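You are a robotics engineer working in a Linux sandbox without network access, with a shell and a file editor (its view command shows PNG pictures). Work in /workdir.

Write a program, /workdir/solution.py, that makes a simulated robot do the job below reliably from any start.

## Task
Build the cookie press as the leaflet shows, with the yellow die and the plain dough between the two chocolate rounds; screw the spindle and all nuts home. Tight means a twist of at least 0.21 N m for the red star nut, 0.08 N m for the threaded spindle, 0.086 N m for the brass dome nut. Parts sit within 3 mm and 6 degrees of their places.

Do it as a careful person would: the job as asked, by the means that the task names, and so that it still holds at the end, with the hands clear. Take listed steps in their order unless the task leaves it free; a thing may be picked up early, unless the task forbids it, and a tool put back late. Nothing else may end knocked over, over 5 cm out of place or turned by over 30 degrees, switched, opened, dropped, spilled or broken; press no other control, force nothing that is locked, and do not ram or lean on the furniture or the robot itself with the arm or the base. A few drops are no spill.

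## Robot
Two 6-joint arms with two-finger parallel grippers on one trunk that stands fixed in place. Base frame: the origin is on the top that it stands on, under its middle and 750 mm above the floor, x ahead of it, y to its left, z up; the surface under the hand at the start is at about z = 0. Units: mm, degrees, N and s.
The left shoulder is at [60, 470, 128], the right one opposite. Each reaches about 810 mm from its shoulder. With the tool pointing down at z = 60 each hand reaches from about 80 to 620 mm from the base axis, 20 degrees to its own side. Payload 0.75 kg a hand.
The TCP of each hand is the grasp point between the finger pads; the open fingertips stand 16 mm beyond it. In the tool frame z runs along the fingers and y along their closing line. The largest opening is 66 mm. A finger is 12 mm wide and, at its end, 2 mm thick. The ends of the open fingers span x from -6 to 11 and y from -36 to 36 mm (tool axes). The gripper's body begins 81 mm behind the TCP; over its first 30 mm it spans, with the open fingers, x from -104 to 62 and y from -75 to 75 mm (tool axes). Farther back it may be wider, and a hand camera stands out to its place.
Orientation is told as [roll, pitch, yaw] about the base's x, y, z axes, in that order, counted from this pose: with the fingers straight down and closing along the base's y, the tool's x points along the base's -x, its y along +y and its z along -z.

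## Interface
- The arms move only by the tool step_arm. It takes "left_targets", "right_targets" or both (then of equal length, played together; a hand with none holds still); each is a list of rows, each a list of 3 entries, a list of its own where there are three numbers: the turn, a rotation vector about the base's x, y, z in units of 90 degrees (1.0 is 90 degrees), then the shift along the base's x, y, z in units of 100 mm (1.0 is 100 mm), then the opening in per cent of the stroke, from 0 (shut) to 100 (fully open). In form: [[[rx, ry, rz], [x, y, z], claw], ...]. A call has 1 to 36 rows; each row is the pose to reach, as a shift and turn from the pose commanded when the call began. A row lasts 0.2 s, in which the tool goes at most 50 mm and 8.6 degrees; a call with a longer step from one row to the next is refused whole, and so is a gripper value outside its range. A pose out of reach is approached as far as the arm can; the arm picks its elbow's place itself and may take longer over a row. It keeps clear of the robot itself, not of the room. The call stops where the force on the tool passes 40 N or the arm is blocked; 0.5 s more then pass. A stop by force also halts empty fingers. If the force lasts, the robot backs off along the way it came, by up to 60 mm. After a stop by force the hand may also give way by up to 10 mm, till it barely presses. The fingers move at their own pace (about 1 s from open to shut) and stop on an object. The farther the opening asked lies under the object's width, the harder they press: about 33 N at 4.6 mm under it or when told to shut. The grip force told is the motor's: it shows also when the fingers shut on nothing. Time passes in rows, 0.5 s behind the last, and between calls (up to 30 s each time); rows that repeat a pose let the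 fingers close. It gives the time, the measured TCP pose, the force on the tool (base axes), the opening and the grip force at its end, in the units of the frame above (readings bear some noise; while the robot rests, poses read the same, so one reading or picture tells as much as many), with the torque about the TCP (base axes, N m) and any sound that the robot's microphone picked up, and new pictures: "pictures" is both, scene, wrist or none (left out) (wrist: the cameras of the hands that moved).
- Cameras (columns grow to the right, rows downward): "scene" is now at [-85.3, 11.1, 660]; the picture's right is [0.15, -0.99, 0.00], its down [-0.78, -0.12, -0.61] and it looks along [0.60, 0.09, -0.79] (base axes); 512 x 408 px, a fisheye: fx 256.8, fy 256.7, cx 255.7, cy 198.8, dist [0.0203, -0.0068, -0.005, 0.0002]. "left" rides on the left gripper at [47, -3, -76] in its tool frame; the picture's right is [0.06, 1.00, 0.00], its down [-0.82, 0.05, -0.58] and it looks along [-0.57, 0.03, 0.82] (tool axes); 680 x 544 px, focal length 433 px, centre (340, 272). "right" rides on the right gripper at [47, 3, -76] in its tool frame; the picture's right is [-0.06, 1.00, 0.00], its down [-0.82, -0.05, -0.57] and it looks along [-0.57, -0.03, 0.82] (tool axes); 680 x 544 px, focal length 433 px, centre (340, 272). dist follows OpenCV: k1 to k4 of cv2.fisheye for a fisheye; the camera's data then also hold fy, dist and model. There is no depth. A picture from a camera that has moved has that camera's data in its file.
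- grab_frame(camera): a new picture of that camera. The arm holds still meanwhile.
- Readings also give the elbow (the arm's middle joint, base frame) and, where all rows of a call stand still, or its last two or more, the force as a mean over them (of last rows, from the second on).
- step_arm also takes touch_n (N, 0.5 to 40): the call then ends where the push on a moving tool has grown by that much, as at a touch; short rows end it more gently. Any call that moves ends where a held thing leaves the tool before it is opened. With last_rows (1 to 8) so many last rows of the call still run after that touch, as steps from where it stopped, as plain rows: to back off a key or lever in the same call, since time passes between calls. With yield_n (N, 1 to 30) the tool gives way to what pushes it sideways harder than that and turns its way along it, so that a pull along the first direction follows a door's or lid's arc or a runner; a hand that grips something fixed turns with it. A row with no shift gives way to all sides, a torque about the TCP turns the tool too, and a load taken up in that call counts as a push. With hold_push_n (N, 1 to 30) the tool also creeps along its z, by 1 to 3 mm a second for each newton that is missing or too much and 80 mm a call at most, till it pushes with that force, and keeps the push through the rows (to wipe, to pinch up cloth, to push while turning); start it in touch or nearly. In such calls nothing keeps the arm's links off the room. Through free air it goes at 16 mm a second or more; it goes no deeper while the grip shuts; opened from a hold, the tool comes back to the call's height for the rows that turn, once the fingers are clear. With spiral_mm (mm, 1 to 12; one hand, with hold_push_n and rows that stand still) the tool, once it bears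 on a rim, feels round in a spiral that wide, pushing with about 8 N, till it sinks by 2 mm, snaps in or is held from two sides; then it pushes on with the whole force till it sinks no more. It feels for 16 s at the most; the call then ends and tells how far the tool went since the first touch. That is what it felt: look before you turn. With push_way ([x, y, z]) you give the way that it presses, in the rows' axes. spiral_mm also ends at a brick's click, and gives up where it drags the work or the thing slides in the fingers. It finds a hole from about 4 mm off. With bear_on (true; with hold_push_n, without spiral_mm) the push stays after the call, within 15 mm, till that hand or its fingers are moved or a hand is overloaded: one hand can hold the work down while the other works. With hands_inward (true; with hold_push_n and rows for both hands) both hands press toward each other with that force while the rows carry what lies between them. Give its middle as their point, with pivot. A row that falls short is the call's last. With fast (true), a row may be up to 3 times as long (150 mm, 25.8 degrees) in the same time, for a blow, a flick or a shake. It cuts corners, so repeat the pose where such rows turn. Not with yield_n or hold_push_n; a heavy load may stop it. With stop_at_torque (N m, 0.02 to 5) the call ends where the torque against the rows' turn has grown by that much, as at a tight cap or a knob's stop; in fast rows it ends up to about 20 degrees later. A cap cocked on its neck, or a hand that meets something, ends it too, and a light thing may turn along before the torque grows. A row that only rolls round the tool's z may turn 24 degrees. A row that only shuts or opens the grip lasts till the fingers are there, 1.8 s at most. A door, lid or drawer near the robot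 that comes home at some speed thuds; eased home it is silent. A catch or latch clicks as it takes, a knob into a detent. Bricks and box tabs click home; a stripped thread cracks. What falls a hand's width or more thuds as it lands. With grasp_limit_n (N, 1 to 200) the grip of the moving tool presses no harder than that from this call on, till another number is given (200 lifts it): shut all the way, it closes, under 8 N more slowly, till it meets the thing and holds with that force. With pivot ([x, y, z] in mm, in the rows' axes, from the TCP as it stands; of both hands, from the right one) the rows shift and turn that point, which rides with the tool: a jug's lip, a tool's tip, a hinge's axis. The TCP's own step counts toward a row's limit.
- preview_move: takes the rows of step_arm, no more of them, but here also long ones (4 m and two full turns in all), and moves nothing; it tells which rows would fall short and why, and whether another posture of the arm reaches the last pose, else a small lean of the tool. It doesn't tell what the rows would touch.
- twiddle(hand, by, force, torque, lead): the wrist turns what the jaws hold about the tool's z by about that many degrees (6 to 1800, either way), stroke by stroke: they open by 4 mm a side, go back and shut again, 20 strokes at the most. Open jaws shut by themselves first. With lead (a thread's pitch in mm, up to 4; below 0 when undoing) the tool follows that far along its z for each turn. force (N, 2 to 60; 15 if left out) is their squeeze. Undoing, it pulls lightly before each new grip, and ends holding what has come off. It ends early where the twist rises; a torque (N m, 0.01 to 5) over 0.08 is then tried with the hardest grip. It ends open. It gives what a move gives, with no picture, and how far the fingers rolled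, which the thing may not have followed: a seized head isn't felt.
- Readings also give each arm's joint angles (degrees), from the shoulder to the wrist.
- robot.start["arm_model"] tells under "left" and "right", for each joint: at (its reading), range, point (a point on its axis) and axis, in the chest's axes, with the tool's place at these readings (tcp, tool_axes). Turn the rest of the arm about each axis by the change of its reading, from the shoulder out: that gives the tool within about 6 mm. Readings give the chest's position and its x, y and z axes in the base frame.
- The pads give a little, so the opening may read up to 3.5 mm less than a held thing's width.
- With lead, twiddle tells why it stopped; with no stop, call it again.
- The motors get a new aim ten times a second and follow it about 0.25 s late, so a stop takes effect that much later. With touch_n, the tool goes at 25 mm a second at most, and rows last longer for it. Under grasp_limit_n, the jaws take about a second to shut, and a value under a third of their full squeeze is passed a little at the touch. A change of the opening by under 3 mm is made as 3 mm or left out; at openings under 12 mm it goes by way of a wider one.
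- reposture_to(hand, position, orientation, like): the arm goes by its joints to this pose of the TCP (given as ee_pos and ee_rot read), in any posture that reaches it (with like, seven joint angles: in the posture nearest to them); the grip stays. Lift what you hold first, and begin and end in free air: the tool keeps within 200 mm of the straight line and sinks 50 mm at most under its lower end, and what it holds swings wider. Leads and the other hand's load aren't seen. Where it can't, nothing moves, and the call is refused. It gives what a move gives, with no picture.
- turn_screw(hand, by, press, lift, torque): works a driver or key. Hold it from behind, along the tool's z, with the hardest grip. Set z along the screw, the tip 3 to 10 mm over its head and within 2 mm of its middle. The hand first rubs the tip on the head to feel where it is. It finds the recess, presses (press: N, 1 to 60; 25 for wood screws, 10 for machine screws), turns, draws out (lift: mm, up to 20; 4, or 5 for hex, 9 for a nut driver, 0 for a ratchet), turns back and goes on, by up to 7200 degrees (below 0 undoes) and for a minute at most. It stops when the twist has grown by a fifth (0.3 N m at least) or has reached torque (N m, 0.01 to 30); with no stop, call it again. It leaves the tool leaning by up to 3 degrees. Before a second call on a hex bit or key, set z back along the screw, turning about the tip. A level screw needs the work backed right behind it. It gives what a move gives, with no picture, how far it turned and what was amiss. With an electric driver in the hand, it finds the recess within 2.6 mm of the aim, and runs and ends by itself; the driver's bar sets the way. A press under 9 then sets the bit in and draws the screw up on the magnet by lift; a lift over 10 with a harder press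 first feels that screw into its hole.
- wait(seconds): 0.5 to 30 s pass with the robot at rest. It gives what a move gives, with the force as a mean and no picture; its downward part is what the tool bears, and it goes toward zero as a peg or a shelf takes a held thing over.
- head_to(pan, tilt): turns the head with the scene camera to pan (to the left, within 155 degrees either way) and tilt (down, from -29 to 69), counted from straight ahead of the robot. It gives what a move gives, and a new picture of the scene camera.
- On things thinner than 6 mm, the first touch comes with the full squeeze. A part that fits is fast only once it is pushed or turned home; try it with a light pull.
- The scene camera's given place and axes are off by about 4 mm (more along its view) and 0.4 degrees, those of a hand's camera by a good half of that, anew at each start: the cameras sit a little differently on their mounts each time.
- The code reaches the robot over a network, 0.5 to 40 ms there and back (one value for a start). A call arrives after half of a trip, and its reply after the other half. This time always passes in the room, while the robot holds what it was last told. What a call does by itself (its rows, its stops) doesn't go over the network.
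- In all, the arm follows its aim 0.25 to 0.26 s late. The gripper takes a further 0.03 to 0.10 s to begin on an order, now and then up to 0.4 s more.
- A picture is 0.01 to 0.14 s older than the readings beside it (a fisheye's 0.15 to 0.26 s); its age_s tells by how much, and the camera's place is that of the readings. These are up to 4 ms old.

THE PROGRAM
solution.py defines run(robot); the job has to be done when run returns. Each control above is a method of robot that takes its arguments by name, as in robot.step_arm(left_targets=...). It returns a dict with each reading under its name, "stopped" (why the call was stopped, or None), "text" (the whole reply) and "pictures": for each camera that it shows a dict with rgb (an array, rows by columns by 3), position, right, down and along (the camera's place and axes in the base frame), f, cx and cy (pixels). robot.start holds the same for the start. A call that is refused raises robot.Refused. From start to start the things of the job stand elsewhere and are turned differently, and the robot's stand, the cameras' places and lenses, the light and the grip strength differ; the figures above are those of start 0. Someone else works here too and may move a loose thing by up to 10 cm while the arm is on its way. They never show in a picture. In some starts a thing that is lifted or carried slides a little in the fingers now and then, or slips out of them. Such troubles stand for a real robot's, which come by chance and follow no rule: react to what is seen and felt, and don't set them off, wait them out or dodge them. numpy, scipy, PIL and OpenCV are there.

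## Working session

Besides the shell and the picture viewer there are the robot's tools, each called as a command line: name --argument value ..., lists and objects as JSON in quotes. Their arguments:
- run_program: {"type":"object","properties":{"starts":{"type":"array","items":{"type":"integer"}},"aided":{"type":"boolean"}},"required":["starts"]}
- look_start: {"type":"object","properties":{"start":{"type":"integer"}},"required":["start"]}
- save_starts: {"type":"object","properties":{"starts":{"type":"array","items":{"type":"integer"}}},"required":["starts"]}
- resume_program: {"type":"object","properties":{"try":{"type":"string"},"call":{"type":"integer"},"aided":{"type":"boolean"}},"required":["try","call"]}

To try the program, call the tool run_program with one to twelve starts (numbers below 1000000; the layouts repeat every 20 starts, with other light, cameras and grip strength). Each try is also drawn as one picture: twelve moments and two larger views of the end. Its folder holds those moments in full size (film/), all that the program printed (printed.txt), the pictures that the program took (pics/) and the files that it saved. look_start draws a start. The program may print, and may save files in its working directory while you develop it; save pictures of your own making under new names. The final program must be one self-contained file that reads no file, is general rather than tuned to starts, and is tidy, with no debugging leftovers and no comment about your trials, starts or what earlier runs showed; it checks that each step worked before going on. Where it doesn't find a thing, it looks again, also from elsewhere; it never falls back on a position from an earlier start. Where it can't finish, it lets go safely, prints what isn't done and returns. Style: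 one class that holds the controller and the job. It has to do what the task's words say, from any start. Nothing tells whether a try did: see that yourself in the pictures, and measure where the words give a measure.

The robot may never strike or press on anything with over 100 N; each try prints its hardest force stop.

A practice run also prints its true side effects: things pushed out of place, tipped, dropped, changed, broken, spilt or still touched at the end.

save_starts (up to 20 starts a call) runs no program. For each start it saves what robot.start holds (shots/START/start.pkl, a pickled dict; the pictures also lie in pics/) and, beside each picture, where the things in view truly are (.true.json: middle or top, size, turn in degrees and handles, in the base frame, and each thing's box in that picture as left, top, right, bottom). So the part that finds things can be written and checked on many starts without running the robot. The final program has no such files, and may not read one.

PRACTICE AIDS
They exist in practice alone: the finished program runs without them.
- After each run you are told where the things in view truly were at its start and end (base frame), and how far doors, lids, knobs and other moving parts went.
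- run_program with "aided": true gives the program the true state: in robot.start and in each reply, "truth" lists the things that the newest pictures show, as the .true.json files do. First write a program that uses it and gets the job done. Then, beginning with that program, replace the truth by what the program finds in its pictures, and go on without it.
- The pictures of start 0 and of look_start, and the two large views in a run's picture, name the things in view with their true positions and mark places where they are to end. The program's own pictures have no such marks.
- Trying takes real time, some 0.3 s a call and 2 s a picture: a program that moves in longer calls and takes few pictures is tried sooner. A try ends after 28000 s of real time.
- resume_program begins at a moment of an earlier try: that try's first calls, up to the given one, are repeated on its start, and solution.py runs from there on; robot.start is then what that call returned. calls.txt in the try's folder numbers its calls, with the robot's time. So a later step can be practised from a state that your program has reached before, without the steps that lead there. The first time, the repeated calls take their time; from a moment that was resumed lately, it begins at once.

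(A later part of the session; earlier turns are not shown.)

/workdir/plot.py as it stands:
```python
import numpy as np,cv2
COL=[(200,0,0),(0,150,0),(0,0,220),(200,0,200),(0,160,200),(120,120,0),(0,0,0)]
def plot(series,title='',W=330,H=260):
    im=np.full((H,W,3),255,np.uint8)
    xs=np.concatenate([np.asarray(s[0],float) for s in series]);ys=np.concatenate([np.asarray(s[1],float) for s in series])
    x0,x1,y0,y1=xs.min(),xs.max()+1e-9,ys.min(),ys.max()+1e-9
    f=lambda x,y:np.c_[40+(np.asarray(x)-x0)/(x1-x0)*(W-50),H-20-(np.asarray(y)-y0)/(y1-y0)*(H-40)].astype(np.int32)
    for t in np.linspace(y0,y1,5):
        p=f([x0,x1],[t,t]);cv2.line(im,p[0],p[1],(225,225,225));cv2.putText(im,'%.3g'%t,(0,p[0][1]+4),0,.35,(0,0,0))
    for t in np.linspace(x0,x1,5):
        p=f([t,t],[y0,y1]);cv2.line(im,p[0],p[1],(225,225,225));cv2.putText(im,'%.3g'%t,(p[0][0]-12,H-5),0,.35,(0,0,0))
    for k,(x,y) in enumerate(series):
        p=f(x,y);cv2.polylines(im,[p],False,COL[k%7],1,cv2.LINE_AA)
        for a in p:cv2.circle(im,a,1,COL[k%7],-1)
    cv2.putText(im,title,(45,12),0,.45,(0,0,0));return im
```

```bash
cd /workdir; cat src/50_arms.py
```

```text
# -------------------------------------------------------------- controller

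# Tool poses of the left arm (place; roll, pitch, yaw), mirrored for the right one.
CALIBRATION_POSES = (
    ((360, 160, 270), 0, -10, -40), ((420, 140, 310), -30, -10, -30), ((390, 140, 360), -20, -10, 40),
    ((400, 300, 380), -30, 20, 30), ((240, 410, 380), -30, -10, 40), ((300, 340, 340), -20, -50, 10),
    ((190, 190, 320), 30, -50, -30), ((150, 180, 285), -40, -10, -10), ((150, 260, 290), -40, 0, 60),
    ((280, 420, 200), -40, -10, 30))
SURVEY_POSES = (
    ((270, 530, 230), 0, 15, 0), ((420, 500, 230), 0, 10, 0), ((410, 340, 250), 0, 10, 0),
    ((330, 330, 250), 0, 15, 0), ((220, 330, 260), 0, 15, 0), ((140, 160, 260), -15, 15, 0),
    ((250, 140, 260), -10, 15, 0), ((350, 140, 260), -15, 15, 0))
PARKING_POSE = ((250, 400, 270), 0, 0, 0)
OPEN = 66.0
EYE, GAZE = np.array([47.0, 0, -76]), unit(np.array([-0.42, 0, 0.91]))
WORK_SPOT = np.array([165.0, 56, 0])
POST_REACH = 475.0
TRAIL_LENGTH = 160.0
ENTERED = 6.0


class Setback(Exception):
    """A step did not work this time."""


def cheapest(options, failure="no way to do it"):
    """The option whose first entry is least."""
    best = min(options, key=lambda option: option[0], default=None)
    if best is None:
        raise Setback(failure)
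    return best


def ways_round(at, step):
    """A part's pose, spun to each of the ways that it can be gripped."""
    if abs(at[2, 2]) < 0.5:
        return [spun(at, heading(at[2, :2]) + spin) for spin in (0, 180)]
    return [spun(at, spin) for spin in range(0, 360, step)]


def fit_step(thing):
    """The turn between the ways that a part can be fitted."""
    return 180 if thing.form.repeat == 180 else 10


def misplacement(base):
    """How far a pose of the base is from one where both arms can work on it."""
    posts = carry(base, [X * POST_X, -X * POST_X])
    return max(norm((base[:3, 3] - WORK_SPOT) * [0.5, 1, 0]), norm((posts - SHOULDER["left"])[:, :2]).max() - POST_REACH)


def trail(base, x, way):
    """The base's pose after each 10 mm that its collar at x is dragged along a way."""
    collar = base @ pose(X * x)
    for _ in range(33):
        yield collar @ pose(-X * x)
        collar = moved(collar, 10 * way, turn(np.degrees(10 / TRAIL_LENGTH) * np.sign(x) * np.cross(collar[:3, 0], way)))


def sided(arm, place, roll, pitch, yaw):
    side = SIDE[arm.hand]
    return tool_pose(np.multiply(place, [1, side, 1]), roll * side, pitch, yaw * side)


def paced(hand, path, speed):
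    """Rows along a dense joint path that speed up and slow down gently; speed is in mm a row."""
    tools = [chain(hand, joints)[0] for joints in path]
    steps = np.array([offset(b, a) for a, b in zip(tools, tools[1:])])
    costs = np.max([norm(steps[:, :3]), norm(steps[:, 3:]) * 5.8, np.abs(np.diff(path, axis=0)).max(1) * 3.5], 0)
    costs = np.r_[0, np.cumsum(costs + 1e-9)]
    for count in range(1, 1000):
        ramp = np.arange(1, count + 1)
        profile = np.minimum(np.minimum(ramp, ramp[::-1]) * 14.0 - 6.0, speed)
        if profile.sum() >= costs[-1]:
            break
    marks = np.cumsum(profile) / profile.sum() * costs[-1]
    return list(np.transpose([np.interp(marks, costs, column) for column in np.transpose(path)]))


class CookiePress:
    """The controller and the job."""

    def __init__(self, robot):
        self.robot = robot
        self.dice = np.random.default_rng(0)
        self.arms = [Record(hand=hand, errors=np.zeros(24), cast=np.ones(3), lead=np.zeros(6), strain=np.zeros(6),
                            pressed=0.0, opening=OPEN, load=None, parked=True) for hand in HANDS]
        self.things = {}
        self.fixtures = robot_points()
        self.note(robot.start)

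    # ---- moving

    def note(self, reply):
        """Takes the arms' state from a reply."""
        for arm in self.arms:
            arm.reading = tool_pose(reply[arm.hand + "_ee_pos"], *reply[arm.hand + "_ee_rot"])
            arm.joints = joints_for(arm.hand, arm.reading)
            arm.tool = true_chain(arm, arm.joints)[0]
            arm.width = reply[arm.hand + "_gripper_width"]
            if "left the tool" in (reply.get("stopped") or ""):
                arm.load = None
            if arm.load:
                self.put(arm.load, arm.tool @ arm.hold)
        self.reply = reply

    def play(self, *moves, leading=True, **options):
        """Plays joint rows, given as (arm, rows), as a rule leading each joint by its friction."""
        for first in range(0, max(len(rows) for _, rows in moves), 36):
            count = min(36, max(len(rows) for _, rows in moves) - first)
            targets, orders = {}, []
            for arm, rows in moves:
                origin = chain(arm.hand, arm.joints + arm.lead)[0]
                before, lead, targets[arm.hand + "_targets"] = arm.joints, arm.lead, []
                for index in range(first, first + count):
                    joints = rows[min(index, len(rows) - 1)]
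                    lead = next_lead(lead, leading * (joints - before), friction_play(arm.hand, joints), count < 3)
                    step = offset(chain(arm.hand, joints + lead)[0], origin)
                    targets[arm.hand + "_targets"].append(
                        [(step[3:] / 90).tolist(), (step[:3] / 100).tolist(), 100 * arm.opening / OPEN])
                    before = joints
                orders.append((arm, arm.joints, before, lead))
            self.note(self.robot.step_arm(**targets, **options))
            for arm, start, goal, lead in orders:
                lag, limit = goal + lead - arm.joints, friction_play(arm.hand, goal)
                if self.reply["stopped"]:
                    arm.lead, arm.strain = np.zeros((2, 6))
                else:
                    sliding = (count < 3) & ((arm.joints - start) * np.sign(lead) > 0.2)
                    arm.lead = np.where(sliding, lead, np.clip(lag, -limit, limit))
                    arm.strain = arm.strain + lag - arm.lead
            if self.reply["stopped"]:
                raise Setback(self.reply["stopped"])

    def sweep(self, arm, stations, speed=42.0):
        """Rows that take the arm's joints through these stations."""
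        stations, arm.pressed = [arm.joints] + list(stations), 0.0
        return [row for a, b in zip(stations, stations[1:]) for row in paced(arm.hand, np.linspace(a, b, 25), speed)]

    def glide(self, arm, tool, speed=20.0):
        """Moves the tool along a straight line, as far as the arm reaches."""
        path = [readings_for(arm, blend(arm.tool, tool, share)) for share in np.linspace(0.1, 1, 10)]
        path = list(takewhile(lambda joints: joint_room(joints) > -9, path))
        arm.pressed = 0.0
        if path:
            self.play((arm, paced(arm.hand, [arm.joints] + path, speed)))

    def nudge(self, arm, tool, tip, advance=(0, 0, 0)):
        """One small step that brings a point of the tool, above all, toward its aim, and then on by advance.

        The big joints stick and jump, so the wrist stands in for small moves of theirs.
        """
        weights = np.array([1, 1, 0.5, 1.3, 1.3, 1.5])
        miss = (0.65 * offset(tool @ pose(tip), arm.tool @ pose(tip)) + np.r_[advance, 0, 0, 0]) * weights
        rates, options = tip_rates(arm, tip) * weights[:, None], []
        for big in product((0, 1), repeat=3):
            used = rates * (big + (1, 1, 1))
            step = np.linalg.solve(used.T @ used + 0.01 * np.eye(6), used.T @ miss)
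            jumps = JOINT_JUMPS * np.where(step * arm.lead > 0, 0.4, 1)
            options.append((norm(used @ step - miss) ** 2 + ((used * jumps) ** 2).sum(), step))
        self.play((arm, [arm.joints + cheapest(options)[1]] * 2))

    def settle(self, arm, tool, tip):
        """Corrects the tool until a point of it is near its aim."""
        for tolerance in np.arange(0.6, 1.5, 0.06):
            miss = offset(tool @ pose(tip), arm.tool @ pose(tip))
            dbg("  settle", miss)
            if norm(miss[:2]) < tolerance and abs(miss[2]) < 0.6 + tolerance and norm(miss[3:]) < 0.3 + tolerance:
                return
            self.nudge(arm, tool, tip)

    def feel(self, arm, tool, tip, stride, way=-Z, press=4.0, steer=True):
        """Steps along a way toward a pose until the tool trails its aim by `press`; tells how far is left.

        Without steering, the tool is free to follow sideways whatever guides it.
        """
        def left():
            return (carry(tool, tip) - carry(arm.tool, tip)) @ way

        while arm.pressed < press and left() > 1 and norm(np.array(self.reply[arm.hand + "_ft_force"])) < 30:
            before = left()
            step = min(0.85 * before + 0.3, stride)
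            arm.strain *= arm.pressed > 0
            if steer:
                self.nudge(arm, moved(tool, -way * before), tip, way * step)
            else:
                self.play((arm, [readings_for(arm, moved(arm.tool, way * step))] * 2), leading=False)
            arm.pressed = max(0.0, arm.pressed + 0.97 * step - (before - left()) - 0.4)
            dbg("  feel", offset(tool @ pose(tip), arm.tool @ pose(tip)), round(arm.pressed, 1), self.reply[arm.hand + "_ft_force"], arm.width)
        return left()

    def stir(self, arm, tip, radius):
        """Swings a point of the tool once round a circle by the wrist, pressing on as before."""
        rates, before = tip_rates(arm, tip)[[0, 1, 5], 3:], carry(arm.tool, tip)
        ring = circle(radius, 10, self.dice.uniform(0, 360))
        shifts = at_height(np.vstack([ring, ring[0], [0, 0]]), 0)
        self.play((arm, [arm.joints + np.r_[0, 0, 0, step] for step in shifts @ np.linalg.pinv(rates).T]))
        arm.pressed = max(0.0, arm.pressed + (carry(arm.tool, tip) - before)[2])
        dbg("  stir", radius, carry(arm.tool, tip) - before)

    def relax(self, arm):
        """Takes back what the arm was told beyond where it got to."""
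        count = 1 + int(norm(arm.strain * JOINT_LEVERS) / 20)
        share = arm.strain / count
        for _ in range(count if arm.pressed else 0):
            arm.lead = arm.lead + share
            self.play((arm, [arm.joints]))
        arm.strain, arm.pressed = np.zeros(6), 0.0

    def set_fingers(self, arm, opening, rows=2, **options):
        arm.opening = min(opening, OPEN)
        self.play((arm, [arm.joints] * rows), **options)

    def move_both(self, station):
        self.play(*[(arm, self.sweep(arm, [joints_for(arm.hand, sided(arm, *station))])) for arm in self.arms])

    def obstacles(self, arm, spared=None):
        """Points on all that this arm has to keep clear of."""
        other = self.arms[arm is self.arms[0]]
        spared = [thing.name for root in (spared, arm.load) if root for thing in self.family(root)]
        parked = carry(sided(other, *PARKING_POSE), hand_body(OPEN).corners)
        return np.vstack([self.fixtures, parked] + [carry(thing.at, thing.form.skin[::2])
                                                    for thing in self.things.values() if thing.name not in spared])

    def travel(self, arm, tool):
        """Takes the tool to a pose round all obstacles, with the other arm out of the way."""
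        other = self.arms[arm is self.arms[0]]
        if not other.parked:
            self.park(other)
        arm.parked = False
        load = carry(arm.hold, arm.load.form.skin) if arm.load else None
        body, points = hand_body(max(arm.width, arm.opening), load), self.obstacles(arm)
        goal = readings_for(arm, tool)
        if joint_room(goal) < -6:
            raise Setback("out of reach")
        for margin in (18, 10, 5):
            stations = route(arm, body, goal, points, margin, self.dice)
            if stations is not None:
                dbg("travel", arm.hand, margin, len(stations), goal.round())
                return self.play((arm, self.sweep(arm, stations, 6 + 2 * margin)))
        raise Setback("no free way for the arm")

    def park(self, arm):
        self.travel(arm, sided(arm, *PARKING_POSE))
        arm.parked = True
```

```bash
cd /workdir; cat src/60_look.py src/80_job.py
```

```text
    # ---- looking

    def snap(self, *arms):
        """An undeveloped view from each of these hands, taken at rest."""
        self.play(*[(arm, [arm.joints]) for arm in arms], pictures="wrist")
        return [self.view_from(arm) for arm in arms]

    def look(self, arm):
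        return [develop(view) for view in self.snap(arm)]

    def view_from(self, arm):
        picture = self.reply["pictures"][arm.hand]
        camera = pose(picture["position"], turn(turn_of(np.transpose([picture[k] for k in ("right", "down", "along")]))))
        return orient(Record(arm=arm, joints=arm.joints, mount=inverse(arm.reading) @ camera, rgb=picture["rgb"],
                             focal=picture["f"], centre=np.array([picture["cx"], picture["cy"]]) - 0.5, width=arm.width))

    def look_at(self, point, earlier=(), subject=None, distances=(150, 210, 280)):
        """A view of a point from a free stance, and from another side than the earlier views."""
        ring, others, body, options = point + at_height(circle(14, 8), 0), self.others(subject), hand_body(OPEN), []
        for arm in self.arms:
            points = self.obstacles(arm)
            for distance, pitch, yaw in product(distances, (10, -10, -30), range(-90, 91, 22)):
                tool = tool_pose(point, 0, pitch, heading(point - SHOULDER[arm.hand]) + yaw) @ pose(-EYE - distance * GAZE)
                joints, eye = readings_for(arm, tool), carry(tool, EYE)
                if joint_room(joints) > 0 and tool[2, 3] > 90 and arm_gap(arm, body, joints, points) > 18:
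                    novelty = min([35] + [angle(eye - point, view.camera[:3, 3] - point) for view in earlier]) / 35
                    cost = distance / 400 + norm((joints - arm.joints) * JOINT_LEVERS) / 1200 + 0.3 * arm.parked
                    options.append((cost - novelty - 2 * uncovered(eye, ring, others).mean(), arm, tool))
        _, arm, tool = cheapest(options, "no stance to look from")
        self.travel(arm, tool)
        arm.opening = OPEN
        return self.look(arm)

    # ---- knowing where things are

    def others(self, thing):
        return [(other.form, other.at) for other in self.things.values() if other is not thing]

    def family(self, thing):
        """A thing and all that is fitted on it."""
        return [thing] + [member for other in self.things.values() if other.parent == thing.name
                          for member in self.family(other)]

    def put(self, thing, at):
        for member in self.family(thing)[1:]:
            member.at = at @ inverse(thing.at) @ member.at
        thing.at = pose(at[:3, 3], turn(turn_of(at)))

    def survey(self):
        """Calibrates the arms, and finds the fixtures and all things."""
        self.play(*[(arm, self.sweep(arm, [arm.joints + [0, -7, 0, 0, 7, 0]])) for arm in self.arms])
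        views = []
        for station in CALIBRATION_POSES + SURVEY_POSES:
            self.move_both(station)
            views += self.snap(*self.arms)
        spots = calibrate(self.arms, views)
        for arm in self.arms:
            arm.cast = colour_cast([view for view in views[:2 * len(CALIBRATION_POSES)] if view.arm is arm])
        for view in views:
            develop(orient(view))
        self.move_both(PARKING_POSE)
        self.leaflet = leaflet_points(spots, self.dice)
        self.fixtures = np.vstack([self.fixtures, self.leaflet])
        missing = []
        for kind, form in FORMS.items():
            for name in [step.part for step in LEAFLET if step.part.startswith(kind)] or [kind]:
                thing = Record(name=name, form=form, grasp=GRASPS.get(kind), at=pose(-Z * 1e3), parent=None)
                self.things[name] = thing
                if not self.search(thing, views, self.tiles()):
                    missing.append(thing)
        self.level(views)
        for colour, height in (("board or mat", 10), ("cloth", 30), ("cloth", 50)):
            points = coloured_points(views, colour, height)
            for thing in self.things.values():
                if thing.form.colour != "teal" and lowest(thing.form, thing.at) < height - 5:
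                    points = points[norm((points - middle_of(thing.form, thing.at))[:, :2]) > thing.form.radius + height / 4]
            self.fixtures = np.vstack([self.fixtures, points])
        for thing in missing:
            self.hunt(thing)

    def level(self, views):
        """Tilts and shifts the arms' frame so that the upright things stand on their supports."""
        things = [thing for thing in self.things.values() if angle(thing.at[:3, 2], Z) < 1 and thing.at[2, 3] > -5]
        places = np.array([fit(best_views(views, thing.form, thing.at, 5), thing.form, thing.at, thing.at,
                               [3, 3, 3, 0.05, 0.05, 3], self.others(thing))[:3, 3] for thing in things])
        heights, use = wrap(places[:, 2], 10), np.ones(len(places), bool)
        for tolerance in (2, 1, 1):
            plane = np.linalg.lstsq(at_height(places[use, :2], 1), heights[use], rcond=None)[0]
            use = np.abs(at_height(places[:, :2], 1) @ plane - heights) < tolerance
        dbg("level", plane * [57, 57, 1], heights - at_height(places[:, :2], 1) @ plane)
        change = pose(-Z * plane[2], swing(np.r_[-plane[:2], 1], Z))
        for arm in self.arms:
            shoulder = pose(SHOULDER[arm.hand])
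            arm.errors[18:] = offset(change @ stepped(shoulder, arm.errors[18:]), shoulder)
        for view in views:
            view.camera = change @ view.camera
        for thing in self.things.values():
            if thing.at[2, 3] > -5:
                self.put(thing, at_rest(views, thing.form, change @ thing.at, self.others(thing))[1])
        self.note(self.reply)

    def tiles(self, middle=(0, 0, 0), radius=np.inf):
        """Places on the table to search, round a middle and in front of the leaflet."""
        tiles = grid(range(30, 600, TILE), range(-500, 680, TILE), [0])
        foot = self.leaflet[self.leaflet[:, 2] == 0]
        front = np.interp(tiles[:, 1], foot[:, 1], foot[:, 0], np.inf, np.inf)
        return tiles[(norm((tiles - middle)[:, :2]) < radius) & (tiles[:, 0] < front + 10)]

    def search(self, thing, views, tiles):
        """Finds a loose thing in these views, however it lies; tells whether it did."""
        form, hits = thing.form, [(0, None)]
        for tilt in form.tilts:
            hits += [(score, at) for score, at in candidates(views, form, tiles, tilt, self.others(thing))
                     if norm(self.leaflet - middle_of(form, at)).min() > 16]
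            score, at = max(hits, key=lambda hit: hit[0])
            if score > 0.92 * form.clarity:
                break
        dbg("search", thing.name, round(score, 2), at is not None and (middle_of(form, at), angle(at[:3, 2], Z).round()))
        if score > 0.7 * form.clarity:
            self.put(thing, at)
        return score > 0.7 * form.clarity

    def hunt(self, thing):
        """Looks for a loose thing, from where it was last known outward."""
        last = middle_of(thing.form, thing.at) * [1, 1, 0]
        places = sorted(grid((130, 280, 430), range(-400, 600, 160), [0]), key=lambda place: norm(place - last))
        for place in [last] + places if thing.at[2, 3] > -50 else places:
            views = []
            for _ in range(3):
                views += self.look_at(place + Z * 20, views, thing, (260, 330))
                if len(views) > 1 and self.search(thing, views, self.tiles(place, 170)):
                    return
        raise Setback(f"the {thing.name} is nowhere to be seen")

    def track(self, thing, views, near, far):
        """Brings a thing's pose up to date from these views; tells whether they show it."""
        score, at = polish(views, thing.form, thing.at, near, far, self.others(thing), self.dice)
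        dbg_fit(self, thing, views, score, at)
        if score > 0.6 * thing.form.clarity:
            self.put(thing, at)
        return score > 0.6 * thing.form.clarity

    def track_upright(self, thing, views):
        return self.track(thing, views, [1.5, 1.5, 0.3, 0.15, 0.15, 1], [5, 5, 0.3, 0.15, 0.15, 4])

    def measure_load(self, arm, views):
        """Sees how the held part sits in the fingers."""
        slacks = np.array([[1, 0.5, 0.7, 0.7, 1.5, 1], [4, 0.7, 4, 1, 7, 2]])
        if arm.load.grasp.soft:  # a squashed outline tells little of depth and tilt
            slacks *= [1, 1, 0.2, 0.1, 0.03, 0.1]
        near, far = (covariance(slack, arm.tool) for slack in slacks)
        if not self.track(arm.load, views, near, far) and arm.width < arm.load.grasp.width - 10:
            arm.load = None
            raise Setback("the part has left the fingers")
        arm.hold = inverse(arm.tool) @ arm.load.at

    # ---- the job

    def fetch_base(self, step):
        """Drags the base, stroke by stroke, to where both arms can work on it."""
        base = self.things[step.part]
        for _ in range(6):
            dbg("base", base.at[:3, 3], heading(base.at[:3, 0]), misplacement(base.at))
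            if misplacement(base.at) < 14:
                return
            _, arm, tool, shift, end = cheapest(self.strokes(base), "the base cannot be dragged")
            dbg("stroke", round(_), arm.hand, readings_for(arm, tool).round(), shift, end[:3, 3], heading(end[:3, 0]))
            self.grip(arm, base, tool)
            start = arm.tool
            self.feel(arm, moved(start, shift), Z * 8, 12, unit(shift), press=70)
            end = moved(end, (offset(arm.tool, start)[:3] - shift) * [1, 1, 0])
            self.let_go(arm, 24, 70)
            self.put(base, end)
            self.hunt(base)
        raise Setback("the base does not come to the work spot")

    def strokes(self, base):
        """The ways to drag the base by a collar, along the line that the fingers close on.

        Each is a cost, an arm, the tool's first pose, its shift and the base's last pose.
        """
        hand, slab = hand_body(base.grasp.width + 20), hand_body(0, base.form.skin)
        slab.limits = slab.limits[-1:]
        around = [self.obstacles(arm, base) for arm in self.arms]
        for x, veer in product((POST_X, -POST_X), range(-72, 73, 8)):
            way = turn(Z * veer) @ unit((WORK_SPOT - base.at[:3, 3]) * [1, 1, 0])
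            poses = list(trail(base.at, x, way))
            gaps = np.array([hand_gap(slab, at, around[0], 10) for at in poses])
            scrapes = np.maximum.accumulate(np.minimum(gaps[0] + np.arange(len(poses)), 10) - gaps)
            costs = [misplacement(at) for at in poses] + scrapes + scrapes ** 2 / 4
            for (arm, points), pitch, skew in product(zip(self.arms, around), (-54, -62, -70), (-102, -90, -78, 78, 90, 102)):
                tool = pose(carry(base.at, X * x), turn(Z * (heading(way) + skew))) @ grip_pose(base.grasp, pitch)
                risk = 0.0
                for index in range(costs.argmin() + 1):
                    tools = [backed(moved(tool, 10 * index * way), back) for back in (0, 35, 70)]
                    stations = [readings_for(arm, at) for at in tools]
                    room = min(map(joint_room, stations))
                    gap = room > 0 and min(*(3 * hand_gap(hand, inverse(poses[index]) @ at, base.form.skin) for at in tools),
                                           *(arm_gap(arm, hand, joints, points) for joints in stations))
                    if gap < 7:
                        break
                    risk = max(risk, 20 / (room + 3) + 80 / gap + abs(abs(skew) - 90) / 5)
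                    if index > 1:
                        yield costs[index] + risk, arm, tool, 10 * index * way, poses[index]

    def persist(self, action, step):
        """Tries a step again and again, sorting things out in between."""
        for attempt in range(6):
            try:
                if attempt == 0 or not self.recover(step):
                    action(step)
                return
            except (Setback, self.robot.Refused) as setback:
                dbg("SETBACK", step.part, setback)
                trouble = setback
        raise Setback(trouble)

    def recover(self, step):
        """Frees the hands and finds a step's things again; tells whether the step is done after all."""
        self.free_hands()
        thing = self.things[step.part]
        self.locate(thing)
        if step.onto is None:
            return False
        root = self.things[step.onto]
        while root.parent:
            root = self.things[root.parent]
        self.locate(root)
        return not step.thread and self.accept(thing, step)

    def free_hands(self):
        for arm in self.arms:
            self.relax(arm)
            if arm.load:
                self.draw_out(arm)
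                self.put_down(arm)
            elif arm.opening < OPEN and not arm.parked:
                self.set_fingers(arm, arm.width + 8)
                if hand_gap(hand_body(OPEN), arm.tool, self.obstacles(arm)) < 5:
                    self.glide(arm, backed(arm.tool, 35), 12)

    def accept(self, thing, step):
        """Counts a part as fitted if it is on its seat, and tells whether it is."""
        local = inverse(self.seat_of(step)) @ thing.at
        dbg("seated", step.part, local[:3, 3], round(angle(local[:3, 2], Z), 1))
        if norm(local[:2, 3]) < 3.5 and abs(local[2, 3]) < 3.5 and angle(local[:3, 2], Z) < 6:
            thing.parent = step.onto
        return thing.parent is not None

    def fit_part(self, step):
        thing = self.things[step.part]
        arm = self.bring(thing, step)
        if step.thread:
            self.screw(arm, step)
        self.let_go(arm)
        self.put(thing, spun(self.seat_of(step), heading((inverse(self.seat_of(step)) @ thing.at)[:3, 0])))
        if not (self.inspect(thing, self.look(arm)) and self.accept(thing, step)):
            raise Setback(f"the {thing.name} is not on its seat")

    def screw(self, arm, step):
        dbg_state(self, step.part)
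        pitch, twist = step.thread
        for _ in range(10):
            self.note(self.robot.twiddle(hand=arm.hand, by=400, force=15, torque=twist, lead=pitch))
            dbg("twiddle", offset(arm.load.at, self.seat_of(step)), arm.joints, arm.width, self.reply["stopped"], [l for l in self.reply["text"].splitlines() if not l.startswith(("left_", "right_", "chest", "head"))], list(self.reply))
            arm.opening = arm.width
            if self.reply["stopped"]:
                break
            self.look(arm)
            seat = self.seat_of(step)
            self.settle(arm, self.aim(arm, moved(seat, Z * (arm.load.at[2, 3] - seat[2, 3])), arm.tool), arm.hold[:3, 3])
```

```bash
cd /workdir; cat src/70_handle.py; cat mk.py; cat ed.py
```

```text
    # ---- planning

    def stance(self, arm, tools, checks, points, fineness=0.2):
        """The cost and pose of the best of these tool poses; checks are (body, rise, way back).

        An outstretched arm is less steady, which counts by the fineness of the work.
        """
        best = np.inf, None
        for tool in tools:
            if joint_room(readings_for(arm, tool)) < 0:
                continue
            stations = [readings_for(arm, backed(moved(tool, Z * rise), back)) for _, rise, back in checks]
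            room = min(map(joint_room, stations))
            cost = 3 / (room + 3) + abs(stations[0][5]) / 600 + abs(stations[0][3]) / 400 if room > 0 else np.inf
            cost += (min(stations[0][2], 0) / 40) ** 2 * fineness
            for (body, _, _), joints in zip(checks, stations):
                if cost < best[0]:
                    gap = arm_gap(arm, body, joints, points, 14)
                    cost += 1 / (gap + 0.5) if gap > 0.4 else np.inf
            if cost < best[0]:
                best = cost, tool
        return best

    def placing(self, arm, thing, grip, seats, step, points):
        """The cost and tool pose of the best way to set a thing, held like this, on one of these seats."""
        loose = hand_body(thing.grasp.width + 8)
        loaded = hand_body(thing.grasp.width, carry(inverse(grip), thing.form.skin))
        checks = [(loose, rise, 0) for rise in np.linspace(step.fall, step.entry + 10, 3)]
        return self.stance(arm, [at @ grip for seat in seats for at in ways_round(seat, fit_step(thing))],
                           checks + [(loose, step.fall, 35), (loaded, step.entry + 20, 0)], points, 1)

    def plan(self, thing, seats, step):
        """The best arm and tool poses for taking a thing to one of these seats, or None."""
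        hold, options = thing.grasp, []
        wide, loose = hand_body(min(hold.width + 14, OPEN)), hand_body(hold.width + 8)
        for arm in self.arms:
            points = self.obstacles(arm, thing)
            for pitch in [0] if step.thread else sorted(range(-90, 91, 10), key=abs):
                cost = (pitch / 45) ** 2 + abs(pitch) / 100
                if options and cost + 0.8 > cheapest(options)[0]:
                    continue
                grip = grip_pose(hold, pitch, 0 if step.thread else 3)
                loaded = hand_body(hold.width, carry(inverse(grip), thing.form.skin))
                taking, pick = self.stance(arm, [at @ grip for at in ways_round(thing.at, hold.step)],
                                           [(wide, 0, 0), (wide, 0, 20), (wide, 0, 45), (loose, 25, 0),
                                            (loaded, hold.lift, 0)], points)
                if pick is None:
                    continue
                setting, place = self.placing(arm, thing, grip, seats, step, points)
                if place is not None:
                    options.append((cost + taking + setting, Record(arm=arm, pick=pick, place=place, grip=grip)))
                    dbg("  option", arm.hand, pitch, round(taking, 2), round(setting, 2), readings_for(arm, pick).round(), readings_for(arm, place).round())
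        return cheapest(options)[1] if options else None

    # ---- handling

    def grip(self, arm, thing, tool):
        """Goes to a thing, looks at it once more and shuts the fingers on it."""
        hold, grip = thing.grasp, inverse(thing.at) @ tool
        arm.opening = min(hold.width + 14, OPEN)
        self.travel(arm, backed(tool, 45))
        lean = 0.1 if angle(thing.at[:3, 2], Z) < 1.5 else 2
        if not self.track(thing, self.look(arm), [1.5, 1.5, 0.4, lean, lean, 2], [5, 5, 0.4, lean, lean, 6]):
            raise Setback(f"the {thing.name} is no longer there")
        tool, tip = thing.at @ grip, Z * 13
        self.glide(arm, backed(tool, 24))
        if self.feel(arm, tool, tip, 8, tool[:3, 2]) > 2:
            raise Setback(f"something is in the way to the {thing.name}")
        self.settle(arm, tool, tip)
        self.set_fingers(arm, 0, 8 if hold.soft else 2, grasp_limit_n=hold.force)
        dbg("gripped", thing.name, arm.width, self.reply[arm.hand + "_finger_force"])
        if not -4.5 - 5 * hold.soft < arm.width - hold.width < 2.5:
            raise Setback(f"the grip on the {thing.name} failed")
        arm.strain, arm.pressed = np.zeros(6), 0.0
        arm.load, arm.hold = thing, inverse(arm.tool) @ thing.at
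        arm.hold[1, 3] -= carry(arm.hold @ grip, tip)[1]

    def let_go(self, arm, gap=8, back=35):
        self.relax(arm)
        thing, arm.load = arm.load, None
        self.set_fingers(arm, thing.grasp.width + gap)
        self.glide(arm, backed(arm.tool, back), 12)

    def seat_of(self, step):
        return self.things[step.onto].at @ step.place

    def aim(self, arm, seat, like):
        """The tool pose, turned about like the given one, at which the load is on a seat."""
        spin = heading((inverse(seat) @ like @ arm.hold)[:3, 0])
        if fit_step(arm.load) == 180:
            spin -= wrap(spin, 180)
        return spun(seat, spin) @ inverse(arm.hold)

    def sight(self, arm, step, hover):
        """Looks past the load at what it is to go onto, from both sides, and at the load itself."""
        target, load = self.things[step.onto], arm.load
        mouth = carry(self.seat_of(step), Z * step.entry)
        rim = carry(target.at, target.form.edges[:, :3])
        rim = rim[(np.abs(rim[:, 2] - mouth[2]) < 2) & (norm(rim - mouth) < load.form.radius + 12)][::2]
        body, points = hand_body(arm.width, carry(arm.hold, load.form.skin)), self.obstacles(arm)
        view, views = self.look(arm)[0], []
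        self.measure_load(arm, [view])
        mount = inverse(arm.tool) @ view.camera
        for side in (1, -1):
            options = []
            for aside, ahead, rise in product((12, 25, 45), (0, 15, 30), (0, 25, 60, 110)):
                tool = moved(hover, side * aside * hover[:3, 1] + ahead * np.cross(hover[:3, 1], Z) + Z * rise)
                joints = readings_for(arm, tool)
                if joint_room(joints) > 0 and arm_gap(arm, body, joints, points) > 7:
                    view.camera = tool @ mount
                    seen = in_sight(view, rim, [(load.form, tool @ arm.hold)]).mean()
                    options.append((norm([aside - 25, ahead, rise]) / 200 - seen, tool))
                    dbg_skip("  sight", aside, ahead, rise, seen)
            self.travel(arm, cheapest(options + [(1, hover)])[1])
            views += self.look(arm)
            self.measure_load(arm, views[-1:])
            hide(views[-1], load.form, load.at)
        self.put(load, pose(-Z * 1e3))
        seen = self.track_upright(target, views)
        self.note(self.reply)
        if not seen and target.parent is None:
            raise Setback(f"the {target.name} is no longer there")

    def set_in(self, arm, step, like):
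        """Lines the load up with its seat and feels it down as far as the hand goes."""
        self.travel(arm, moved(like, Z * (step.entry + 20)))
        for _ in range(3):
            self.sight(arm, step, moved(self.aim(arm, self.seat_of(step), like), Z * (step.entry + 14)))
            tool, tip = self.aim(arm, self.seat_of(step), like), arm.hold[:3, 3]
            self.travel(arm, moved(tool, Z * (step.entry + 14)))
            self.feel(arm, moved(tool, Z * (step.entry + 3)), tip, 5)
            self.settle(arm, moved(tool, Z * (step.entry + 3)), tip)
            self.feel(arm, moved(tool, Z * step.entry), tip, 3, press=1)
            depth = ENTERED - self.work_down(arm, moved(tool, Z * (step.entry - ENTERED)), tip)
            dbg("entered", step.part, round(depth, 1), offset(arm.tool @ pose(tip), tool @ pose(tip)))
            if depth > step.bite:
                if step.entry - step.fall > ENTERED and not step.thread:
                    left = self.work_down(arm, moved(tool, Z * step.fall), tip)
                    dbg("set in", step.part, round(left, 1), offset(arm.tool @ pose(tip), tool @ pose(tip)))
                return
            self.relax(arm)
            self.glide(arm, moved(arm.tool, Z * (depth + 12)), 10)
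        raise Setback(f"the {step.part} does not go in")

    def work_down(self, arm, tool, tip):
        """Presses the load lightly down to a pose, stirring it where it sticks; tells how far is left."""
        for radius in (0, 1.5, 2.5, 3.5):
            if radius:
                self.stir(arm, tip, radius)
            left = self.feel(arm, tool, tip, 7, press=4 + 1.5 * radius, steer=False)
            if left < 2:
                break
        return left

    def bring(self, thing, step):
        """Takes a thing to its seat, by way of a stand or the table where one grip won't do."""
        plan = self.plan(thing, [self.seat_of(step)], step)
        if not plan:
            self.hand_on(thing)
            plan = self.plan(thing, [self.seat_of(step)], step)
        if not plan:
            raise Setback(f"no grip takes the {thing.name} to its place")
        self.lift(plan, thing)
        self.set_in(plan.arm, step, plan.place)
        return plan.arm

    def lift(self, plan, thing):
        self.grip(plan.arm, thing, plan.pick)
        self.glide(plan.arm, moved(plan.arm.tool, Z * thing.grasp.lift), 14)

    def draw_out(self, arm):
        """Raises the load straight up until it is clear of all else."""
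        body, points = hand_body(arm.width, carry(arm.hold, arm.load.form.skin)), self.obstacles(arm)
        rises = [rise for rise in range(0, 170, 5) if hand_gap(body, moved(arm.tool, Z * rise), points) < 2]
        if rises:
            self.feel(arm, moved(arm.tool, Z * (max(rises) + 12)), arm.hold[:3, 3], 7, Z, press=8)

    def hand_on(self, thing):
        """Stands a thing upright where it can be gripped from above."""
        plan = self.plan(thing, *self.stands_for(thing))
        if not plan:
            raise Setback(f"the {thing.name} cannot be gripped")
        self.lift(plan, thing)
        self.put_down(plan.arm)
        self.locate(thing, self.look(plan.arm))

    def stands_for(self, thing):
        """The seats on which a thing can be left standing, and the way onto them."""
        if thing.name == STAND.part:
            return [self.seat_of(STAND)], STAND
        return [pose(place) for place in self.free_places(thing)], seating(thing.name, None, 0, 0)

    def put_down(self, arm):
        """Stands the load in a safe place and lets go."""
        thing, grip = arm.load, inverse(arm.hold)
        seats, step = self.stands_for(thing)
        place = self.placing(arm, thing, grip, seats, step, self.obstacles(arm))[1]
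        if place is None:
            raise Setback(f"there is no place to put the {thing.name} down")
        if step is STAND:
            self.set_in(arm, step, place)
        else:
            self.travel(arm, moved(place, Z * 20))
            self.measure_load(arm, self.look(arm))
            self.feel(arm, self.aim(arm, place @ inverse(grip), place), arm.hold[:3, 3], 5)
        self.let_go(arm)

    def free_places(self, thing):
        """A few clear places on the table, as near as may be to both arms."""
        places, points = grid(range(110, 400, 15), range(-150, 200, 15), [0]), self.obstacles(self.arms[0], thing)
        room = np.array([(norm((points - place)[:, :2]) - 0.25 * points[:, 2]).min() for place in places])
        reach = np.max([norm(places - SHOULDER[hand]) + 40 * SIDE[hand] for hand in HANDS], 0)
        return places[np.argsort(reach - 8 * np.minimum(room, thing.form.radius + 25))[:3]]

    def inspect(self, thing, views=()):
        """Sees from two or three sides whether a thing is about where it should be."""
        views = list(views)
        for count in (2, 3):
            while len(views) < count:
                views += self.look_at(middle_of(thing.form, thing.at), views, thing)
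            if self.track(thing, views, [1.5, 1.5, 1.5, 1.5, 1.5, 10], [3, 3, 5, 6, 6, 20]):
                return views
        return None

    def locate(self, thing, views=()):
        """Finds a loose thing again."""
        views = self.inspect(thing, views)
        if not views:
            self.hunt(thing)
        elif lowest(thing.form, thing.at) < max(SUPPORTS) + 2:
            self.put(thing, at_rest(views, thing.form, thing.at, self.others(thing))[1])

# python mk.py LAST [run_dir:STATE[:LAST][:snippet.py] ...]  dev build: fresh starts run steps -1..LAST; resumed ones pick the saved state that matches the arms
import sys,os,zlib,base64,re
s='def steps(s,a,b):\n    for k in range(a,b+1):\n        dbg_state(s,k)\n        s.fetch_base() if k<0 else s.fit_part(LEAFLET[k])\n    dbg_state(s,b+1)\n'
if 'def persist' in open('src/80_job.py').read(): s=s.replace('s.fetch_base() if k<0 else s.fit_part(LEAFLET[k])','s.persist(s.fetch_base,FOOTING) if k<0 else s.persist(s.fit_part,LEAFLET[k])')
s+='def main(robot):\n    s=CookiePress(robot)\n'
for a in sys.argv[2:]:
    d,k,*rest=a.split(':');d='runs/'+d
    line=re.findall(r'\[(\d+) (\d+)s\] STATE %s call'%k,open(d+'/log.txt').read())[-1];print(d,k,'call',line[0],'(add the resumed calls)' ,'t',line[1])
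    s+='    if abs(robot.start["time_s"]-%s)<2.5:\n'%line[1]
    s+='        restore(s,%r)\n'%base64.b85encode(zlib.compress(open(f'{d}/state{k}.pkl','rb').read())).decode()
    if len(rest)>1: s+=''.join('        '+l for l in open(rest[1]))
    else: s+=f'        steps(s,{k},{rest[0] if rest else 16})\n'
    s+='        return\n'
s+=f'    assert robot.start["time_s"]<1,robot.start["time_s"]\n    s.survey()\n    steps(s,-1,{sys.argv[1]})\n'
open('/tmp/main.py','w').write(s);os.system('python build.py /tmp/main.py')
import glob
def sub(a,b,n=1):
    hit=[f for f in glob.glob('/workdir/src/*.py') if a in open(f).read()]
    assert len(hit)==1,(hit,a)
    s=open(hit[0]).read();assert s.count(a)==n,(s.count(a),a)
    open(hit[0],'w').write(s.replace(a,b))
def fn(name,new):
    import re
    for f in glob.glob('/workdir/src/*.py'):
        s=open(f).read();m=re.search(r'^( *)def %s\(.*\n(?:(?:\1 +.*)?\n)*'%name,s,re.M)
        if m:
            tail=m.group(0)[len(m.group(0).rstrip('\n')):]
            open(f,'w').write(s[:m.start()]+(new.strip('\n')+tail if new else '')+s[m.end():]);return
    raise KeyError(name)
```

```bash
cd /workdir; cat src/15_body.py; cat dev_log.py; cat dv.py
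```

```text
# --------------------------------------------------------------- clearance
# The hand and its load are convex bodies in the tool frame; all else is points.

FINGER = np.array([*product((-4, 8), (0, 2), [16]), *product((-29, 30), (4, 26), (-45, -56))], float)
FACES = unit(np.array([*(d for d in product((-1, 0, 1), repeat=3) if any(d)),
                       (61, 0, 22), (-61, 0, 25), (0, 61, 24), (0, -61, 24)], float))
HAND_BOXES = (((-20, 20), (-62, 62), (-77, -55)), ((-19, 19), (-75, 75), (-100, -77)),
              ((-110, -38), (-22, 22), (-137, -98)), ((-40, 14), (-25, 25), (-135, -88)),
              ((14, 62), (-13, 13), (-104, -74)), ((-38, 38), (-20, 20), (-235, -135)),
              ((-24, 24), (-38, 38), (-235, -135)))
FOREARM_RADIUS = 38
JOINT_LEVERS = np.array([8.0, 8.0, 6.0, 3.5, 3.5, 1.8])


def finger_corners(opening, sign):
    return (FINGER + Y * opening / 2) * [1, sign, 1]


def hand_body(opening, load=None):
    """The hand at this opening, with the points of what it holds."""
    bodies = [finger_corners(opening, 1), finger_corners(opening, -1)]
    bodies += [np.array(list(product(*box)), float) for box in HAND_BOXES] + ([] if load is None else [load])
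    return Record(limits=np.array([(body @ FACES.T).max(0) for body in bodies], np.float32),
                  corners=np.vstack(bodies))


def hand_gap(body, tool, points, enough=25.0):
    """The least distance of the points from the hand, counted up to `enough`."""
    local = carry(inverse(tool), points)
    local = local[((local > body.corners.min(0) - enough) & (local < body.corners.max(0) + enough)).all(1)]
    heights = (FACES @ local.T).astype(np.float32)
    return (heights - body.limits[:, :, None]).max(1).min(initial=enough)


def arm_gap(arm, body, joints, points, enough=25.0):
    """The least distance of hand and forearm from the points and the table."""
    tool, knots, _ = true_chain(arm, joints)
    run, local = knots[4] - knots[2], points[points[:, 2] > knots[4, 2] - FOREARM_RADIUS - enough] - knots[2]
    forearm = norm(local - np.outer(np.clip(local @ run / (run @ run), 0, 1), run)).min(initial=1e3)
    return min(hand_gap(body, tool, points, enough), forearm - FOREARM_RADIUS, carry(tool, body.corners)[:, 2].min())


def grid(xs, ys, zs):
    return np.array(list(product(xs, ys, zs)), float)


def robot_points():
    """The mast and the arms' pedestals."""
    mast = grid((-40, 0, 45), (-42, -21, 0, 21, 42), range(0, 61, 15))
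    pole = grid((-10, 22), (-20, 0, 20), range(60, 520, 18))
    ring = grid(range(-105, 106, 21), range(-105, 106, 21), (10, 45, 80))
    ring = ring[np.abs(norm(ring[:, :2]) - 95) < 14]
    return np.vstack([mast, pole] + [ring + SHOULDER[hand] * [1, 1, 0] for hand in HANDS])


def route(arm, body, goal, points, margin, dice):
    """Joint stations that lead to goal clear of the points (a lazy roadmap), or None."""
    ends = np.array([arm.joints, goal])
    nodes = list(ends)
    shifts = [(share, Z * rise) for share in (0, 1) for rise in (30, 60, 100, 150, 200)]
    shifts += zip(np.clip(dice.uniform(-0.3, 1.3, 150), 0, 1), dice.normal(Z * 70, 70, (150, 3)))
    for share, shift in shifts:
        tool = moved(true_chain(arm, ends[0] + share * (goal - ends[0]))[0], shift)
        nodes.append(np.clip(readings_for(arm, tool), JOINT_LOW, JOINT_HIGH))
    end_gaps = np.array([arm_gap(arm, body, joints, points) for joints in ends])

    def clear(joints):
        needed = (0.8 * end_gaps - 0.5 + 0.008 * margin * norm((joints - ends) * JOINT_LEVERS)).min()
        return arm_gap(arm, body, joints, points) > min(margin, needed)

    nodes = np.array(nodes[:2] + [joints for joints in nodes[2:] if clear(joints)])
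    lengths, checked = norm((nodes[:, None] - nodes) * JOINT_LEVERS) + 40, set()
    for _ in range(600):
        onward = dijkstra(lengths, indices=1, return_predecessors=True)[1]
        if onward[0] < 0:
            break
        way = [0]
        while way[-1] != 1:
            way.append(onward[way[-1]])
        for a, b in zip(way, way[1:]):
            between = np.linspace(nodes[a], nodes[b], int(lengths[a, b] / 7))[1:-1]
            if (a, b) not in checked and not all(map(clear, dice.permutation(between))):
                lengths[a, b] = lengths[b, a] = 0
                break
            checked.add((a, b))
        else:
            return nodes[way[1:]]
    return None




# ---- development only
import pickle, time, traceback, builtins
class Stream:
    def __init__(s,n): s.name=n; s.f=None; s.n=0
    def append(s,x):
        s.f=s.f or open(s.name,'wb'); pickle.dump(x,s.f); s.f.flush(); s.n+=1
    def __len__(s): return s.n
class Logged:
    def __init__(s, robot):
        s.robot=robot; s.start=robot.start; s.Refused=robot.Refused; s.log=Stream('log.pkl'); s.log.append(('start',{},s.slim(robot.start))); s.f=open('log.txt','w'); s.t=robot.start['time_s']
    def slim(s,r):
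        r=dict(r)
        if r.get('pictures'):
            r['pictures']={k:dict(v,rgb=cv2.imencode('.png',v['rgb'])[1].tobytes()) for k,v in r['pictures'].items()}
        return r
    def __getattr__(s,n):
        def f(**k):
            if s.t>s.limit: raise RuntimeError('step takes too long')
            try: r=getattr(s.robot,n)(**k)
            except s.Refused as e:
                s.log.append((n,k,'Refused: '+str(e))); raise
            s.log.append((n,k,s.slim(r))); s.t=r.get('time_s',s.t)
            return r
        return f
    t=0;limit=1e9
def dbg(*a):
    builtins.print('[%d %.0fs]'%(len(ROBOT.log)-1,ROBOT.t),*a,file=ROBOT.f,flush=True)
import os
FITS=Stream('fits.pkl')
def dbg_skip(*a): pass
def dbg_fit(s,thing,views,score,at):
    n=len(ROBOT.log)-1
    dbg('fit',thing.name,round(score,2),offset(at,thing.at),at[:3,3])
    FITS.append((n,thing.name,thing.at,at,score,{k:t.at for k,t in s.things.items()},[(v.call,v.arm.hand,v.camera,v.tool,v.arm.cast,cv2.imencode('.png',v.free)[1]) for v in views]))
def dbg_state(s,k):
    ROBOT.limit=ROBOT.t+300
    d={a:b for a,b in s.__dict__.items() if a not in('robot','reply')}
    d['things']={n:Record(**dict(t.__dict__,form=None,grasp=None)) for n,t in s.things.items()}
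    d['arms']=[Record(**dict(a.__dict__,load=a.load and a.load.name)) for a in s.arms]
    pickle.dump(d,open('state%s.pkl'%k,'wb'));dbg('STATE',k,'call',len(ROBOT.log)-1)
def restore(s,blob):
    import base64,zlib
    s.__dict__.update(pickle.loads(zlib.decompress(base64.b85decode(blob))))
    for n,t in s.things.items(): k=n.rstrip(' 12');t.form=FORMS[k];t.grasp=GRASPS.get(k)
    for a in s.arms: a.load=a.load and s.things[a.load];a.__dict__.setdefault('pressed',0.)
    s.note(s.reply)
_vf=CookiePress.view_from
def _view_from(s,arm):
    v=_vf(s,arm);v.call=len(ROBOT.log)-1;return v
CookiePress.view_from=_view_from
def run(robot):
    global ROBOT
    np.set_printoptions(suppress=True,precision=2,linewidth=200)
    ROBOT=Logged(robot)
    try: main(ROBOT)
    except Exception: dbg("".join(l for l in traceback.format_exc().splitlines(True) if not l.startswith("    "))); builtins.print(traceback.format_exc()[-80:])
    import resource; dbg('END cpu',round(time.process_time()),'MB',resource.getrusage(0).ru_maxrss//1024)
import sys,glob,pickle,os,time
sys.path.insert(0,'/workdir')
from mont import mont
from plot import plot
for _f in sorted(glob.glob('/workdir/src/*.py'))[:0]: pass
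exec(compile(''.join(open(f).read() for f in sorted(glob.glob('/workdir/src/*.py'))),'/workdir/solution.py','exec'))
np.set_printoptions(suppress=True,precision=2,linewidth=200)
dbg=print
def unstream(p):
    f=open(p,'rb');out=[]
    try:
        while True: out.append(pickle.load(f))
    except Exception: pass
    return out[0] if isinstance(out[0],list) else out
def load(run): return unstream(glob.glob(f'/workdir/runs/{run}/log.pkl')[0])
def full(r):
    r=dict(r)
    if r.get('pictures'): r['pictures']={k:dict(v,rgb=cv2.imdecode(np.frombuffer(v['rgb'],'u1'),1)) for k,v in r['pictures'].items()}
    return r
def cal(n):
    V,P,T=pickle.load(open(f'/tmp/cal{n}.pkl','rb'))
    for v in V: v.free=np.ones(v.rgb.shape[:2],'u1')
    for v in V[:2]: v.arm.cast=colour_cast([u for u in V[:20] if u.arm is v.arm])
    for v in V: r=v.rgb;develop(orient(v));v.rgb=r
    return V,P,T
NS=(1,2,4,5,7,8,9,14,15,16)
def crop(v,c,mm,S=300,items=(),others=()):
    c=np.asarray(c,float);p=project(v,c);k=S/(mm*v.focal/carry(inverse(v.camera),c)[2])
    im=cv2.warpAffine(np.ascontiguousarray(v.rgb[...,::-1]),np.c_[-k*np.eye(2),S/2+k*p],(S,S),flags=cv2.INTER_CUBIC)
    for form,at in items:
        e=visible_edges(v,form,at,[o for o in list(items)+list(others) if o[1] is not at])
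        for q,o in zip(S/2-(e.pixels-p)*k,e.outline): cv2.circle(im,(q*16).astype(int),12,(255,0,255) if o else (0,0,255),-1,cv2.LINE_AA,4)
    return im
def nearest(V,c,r=15):
    c=np.asarray(c,float);pts=c+grid((-r,r),(-r,r),(0,))
    return sorted([v for v in V if in_sight(v,pts,()).all()],key=lambda v:norm(v.camera[:3,3]-c))
SPIN={1:(382,225,23,115),2:(446,281,23,32),4:(357,328,22,90),7:(430,330,53,-90),16:(456,509,12,89),0:(398,506,12,0)}
DOME={1:(452,-341,21),2:(442,-211,21),5:(407,-163,21),16:(471,-241,21)}
KEY={'base':'base','dish':'dish','cradle':'cradle','cup':'cup','yellow fl':'yellow die','barrel':'barrel','choc':'chocolate dough','plain':'plain dough','piston':'piston','spacer':'spacer','bridge':'bridge','star nut':'star nut','hand grip':'hand grip'}
def truth_items(T):
    return [(k,pose(t['centre'][:2]+t['foot_top_z'][:1],turn(Z*t['yaw'])),t.get('tilt',0)) for t in T for s,k in KEY.items() if s in t['name']]
def overlay(v,items):
    im=np.ascontiguousarray(v.rgb[...,::-1])
    for form,at in items:
        e=visible_edges(v,form,at,[o for o in items if o[1] is not at])
        for q,o in zip(e.pixels,e.outline): cv2.circle(im,(q*16).astype(int),12,(255,0,255) if o else (0,0,255),-1,cv2.LINE_AA,4)
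    return im
def truth(n,T):
    G=pickle.load(open('/tmp/gt.pkl','rb'))[n]
    return [(k,G@a,t) for k,a,t in truth_items(T)]
def fits(run): return unstream(f'/workdir/runs/{run}/fits.pkl')
def fviews(log,f):
    V=[]
    for call,h,cam,tool,cast,free in f[6]:
        r=full(log[call][2]);p=r['pictures'][h]
        v=Record(arm=Record(hand=h,errors=np.zeros(24),cast=cast),joints=np.zeros(6),mount=pose(),rgb=p['rgb'],focal=p['f'],centre=np.array([p['cx'],p['cy']])-.5,width=r[h+'_gripper_width'],call=call)
        v.free=cv2.imdecode(free,0);develop(v);v.rgb=p['rgb'];v.camera,v.tool,v.free=cam,tool,cv2.imdecode(free,0);v.joints=joints_for(h,tool_pose(r[h+'_ee_pos'],*r[h+'_ee_rot']));V.append(v)
    return V
FORM=lambda n:FORMS[n.rstrip(' 12')]
def show(specs,out='v/a.png',cols=4,S=400,mm=None):
    ims=[];L=[]
    for run,name,lo,hi in specs:
        log=load(run)
        for f in fits(run):
            if f[1].startswith(name) and lo<=f[0]<=hi:
                fm=FORM(f[1])
                for v in fviews(log,f):
                    ims.append(crop(v,middle_of(fm,f[3]),mm or 2.8*np.hypot(fm.radius,fm.height/2),S,[(fm,f[3])],[(FORM(k),a) for k,a in f[5].items() if k!=f[1]]));L.append(f'{run[-2:]} {v.call} {f[1]} {f[4]:.2f}')
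    mont(ims,out,cols,labels=L)
```

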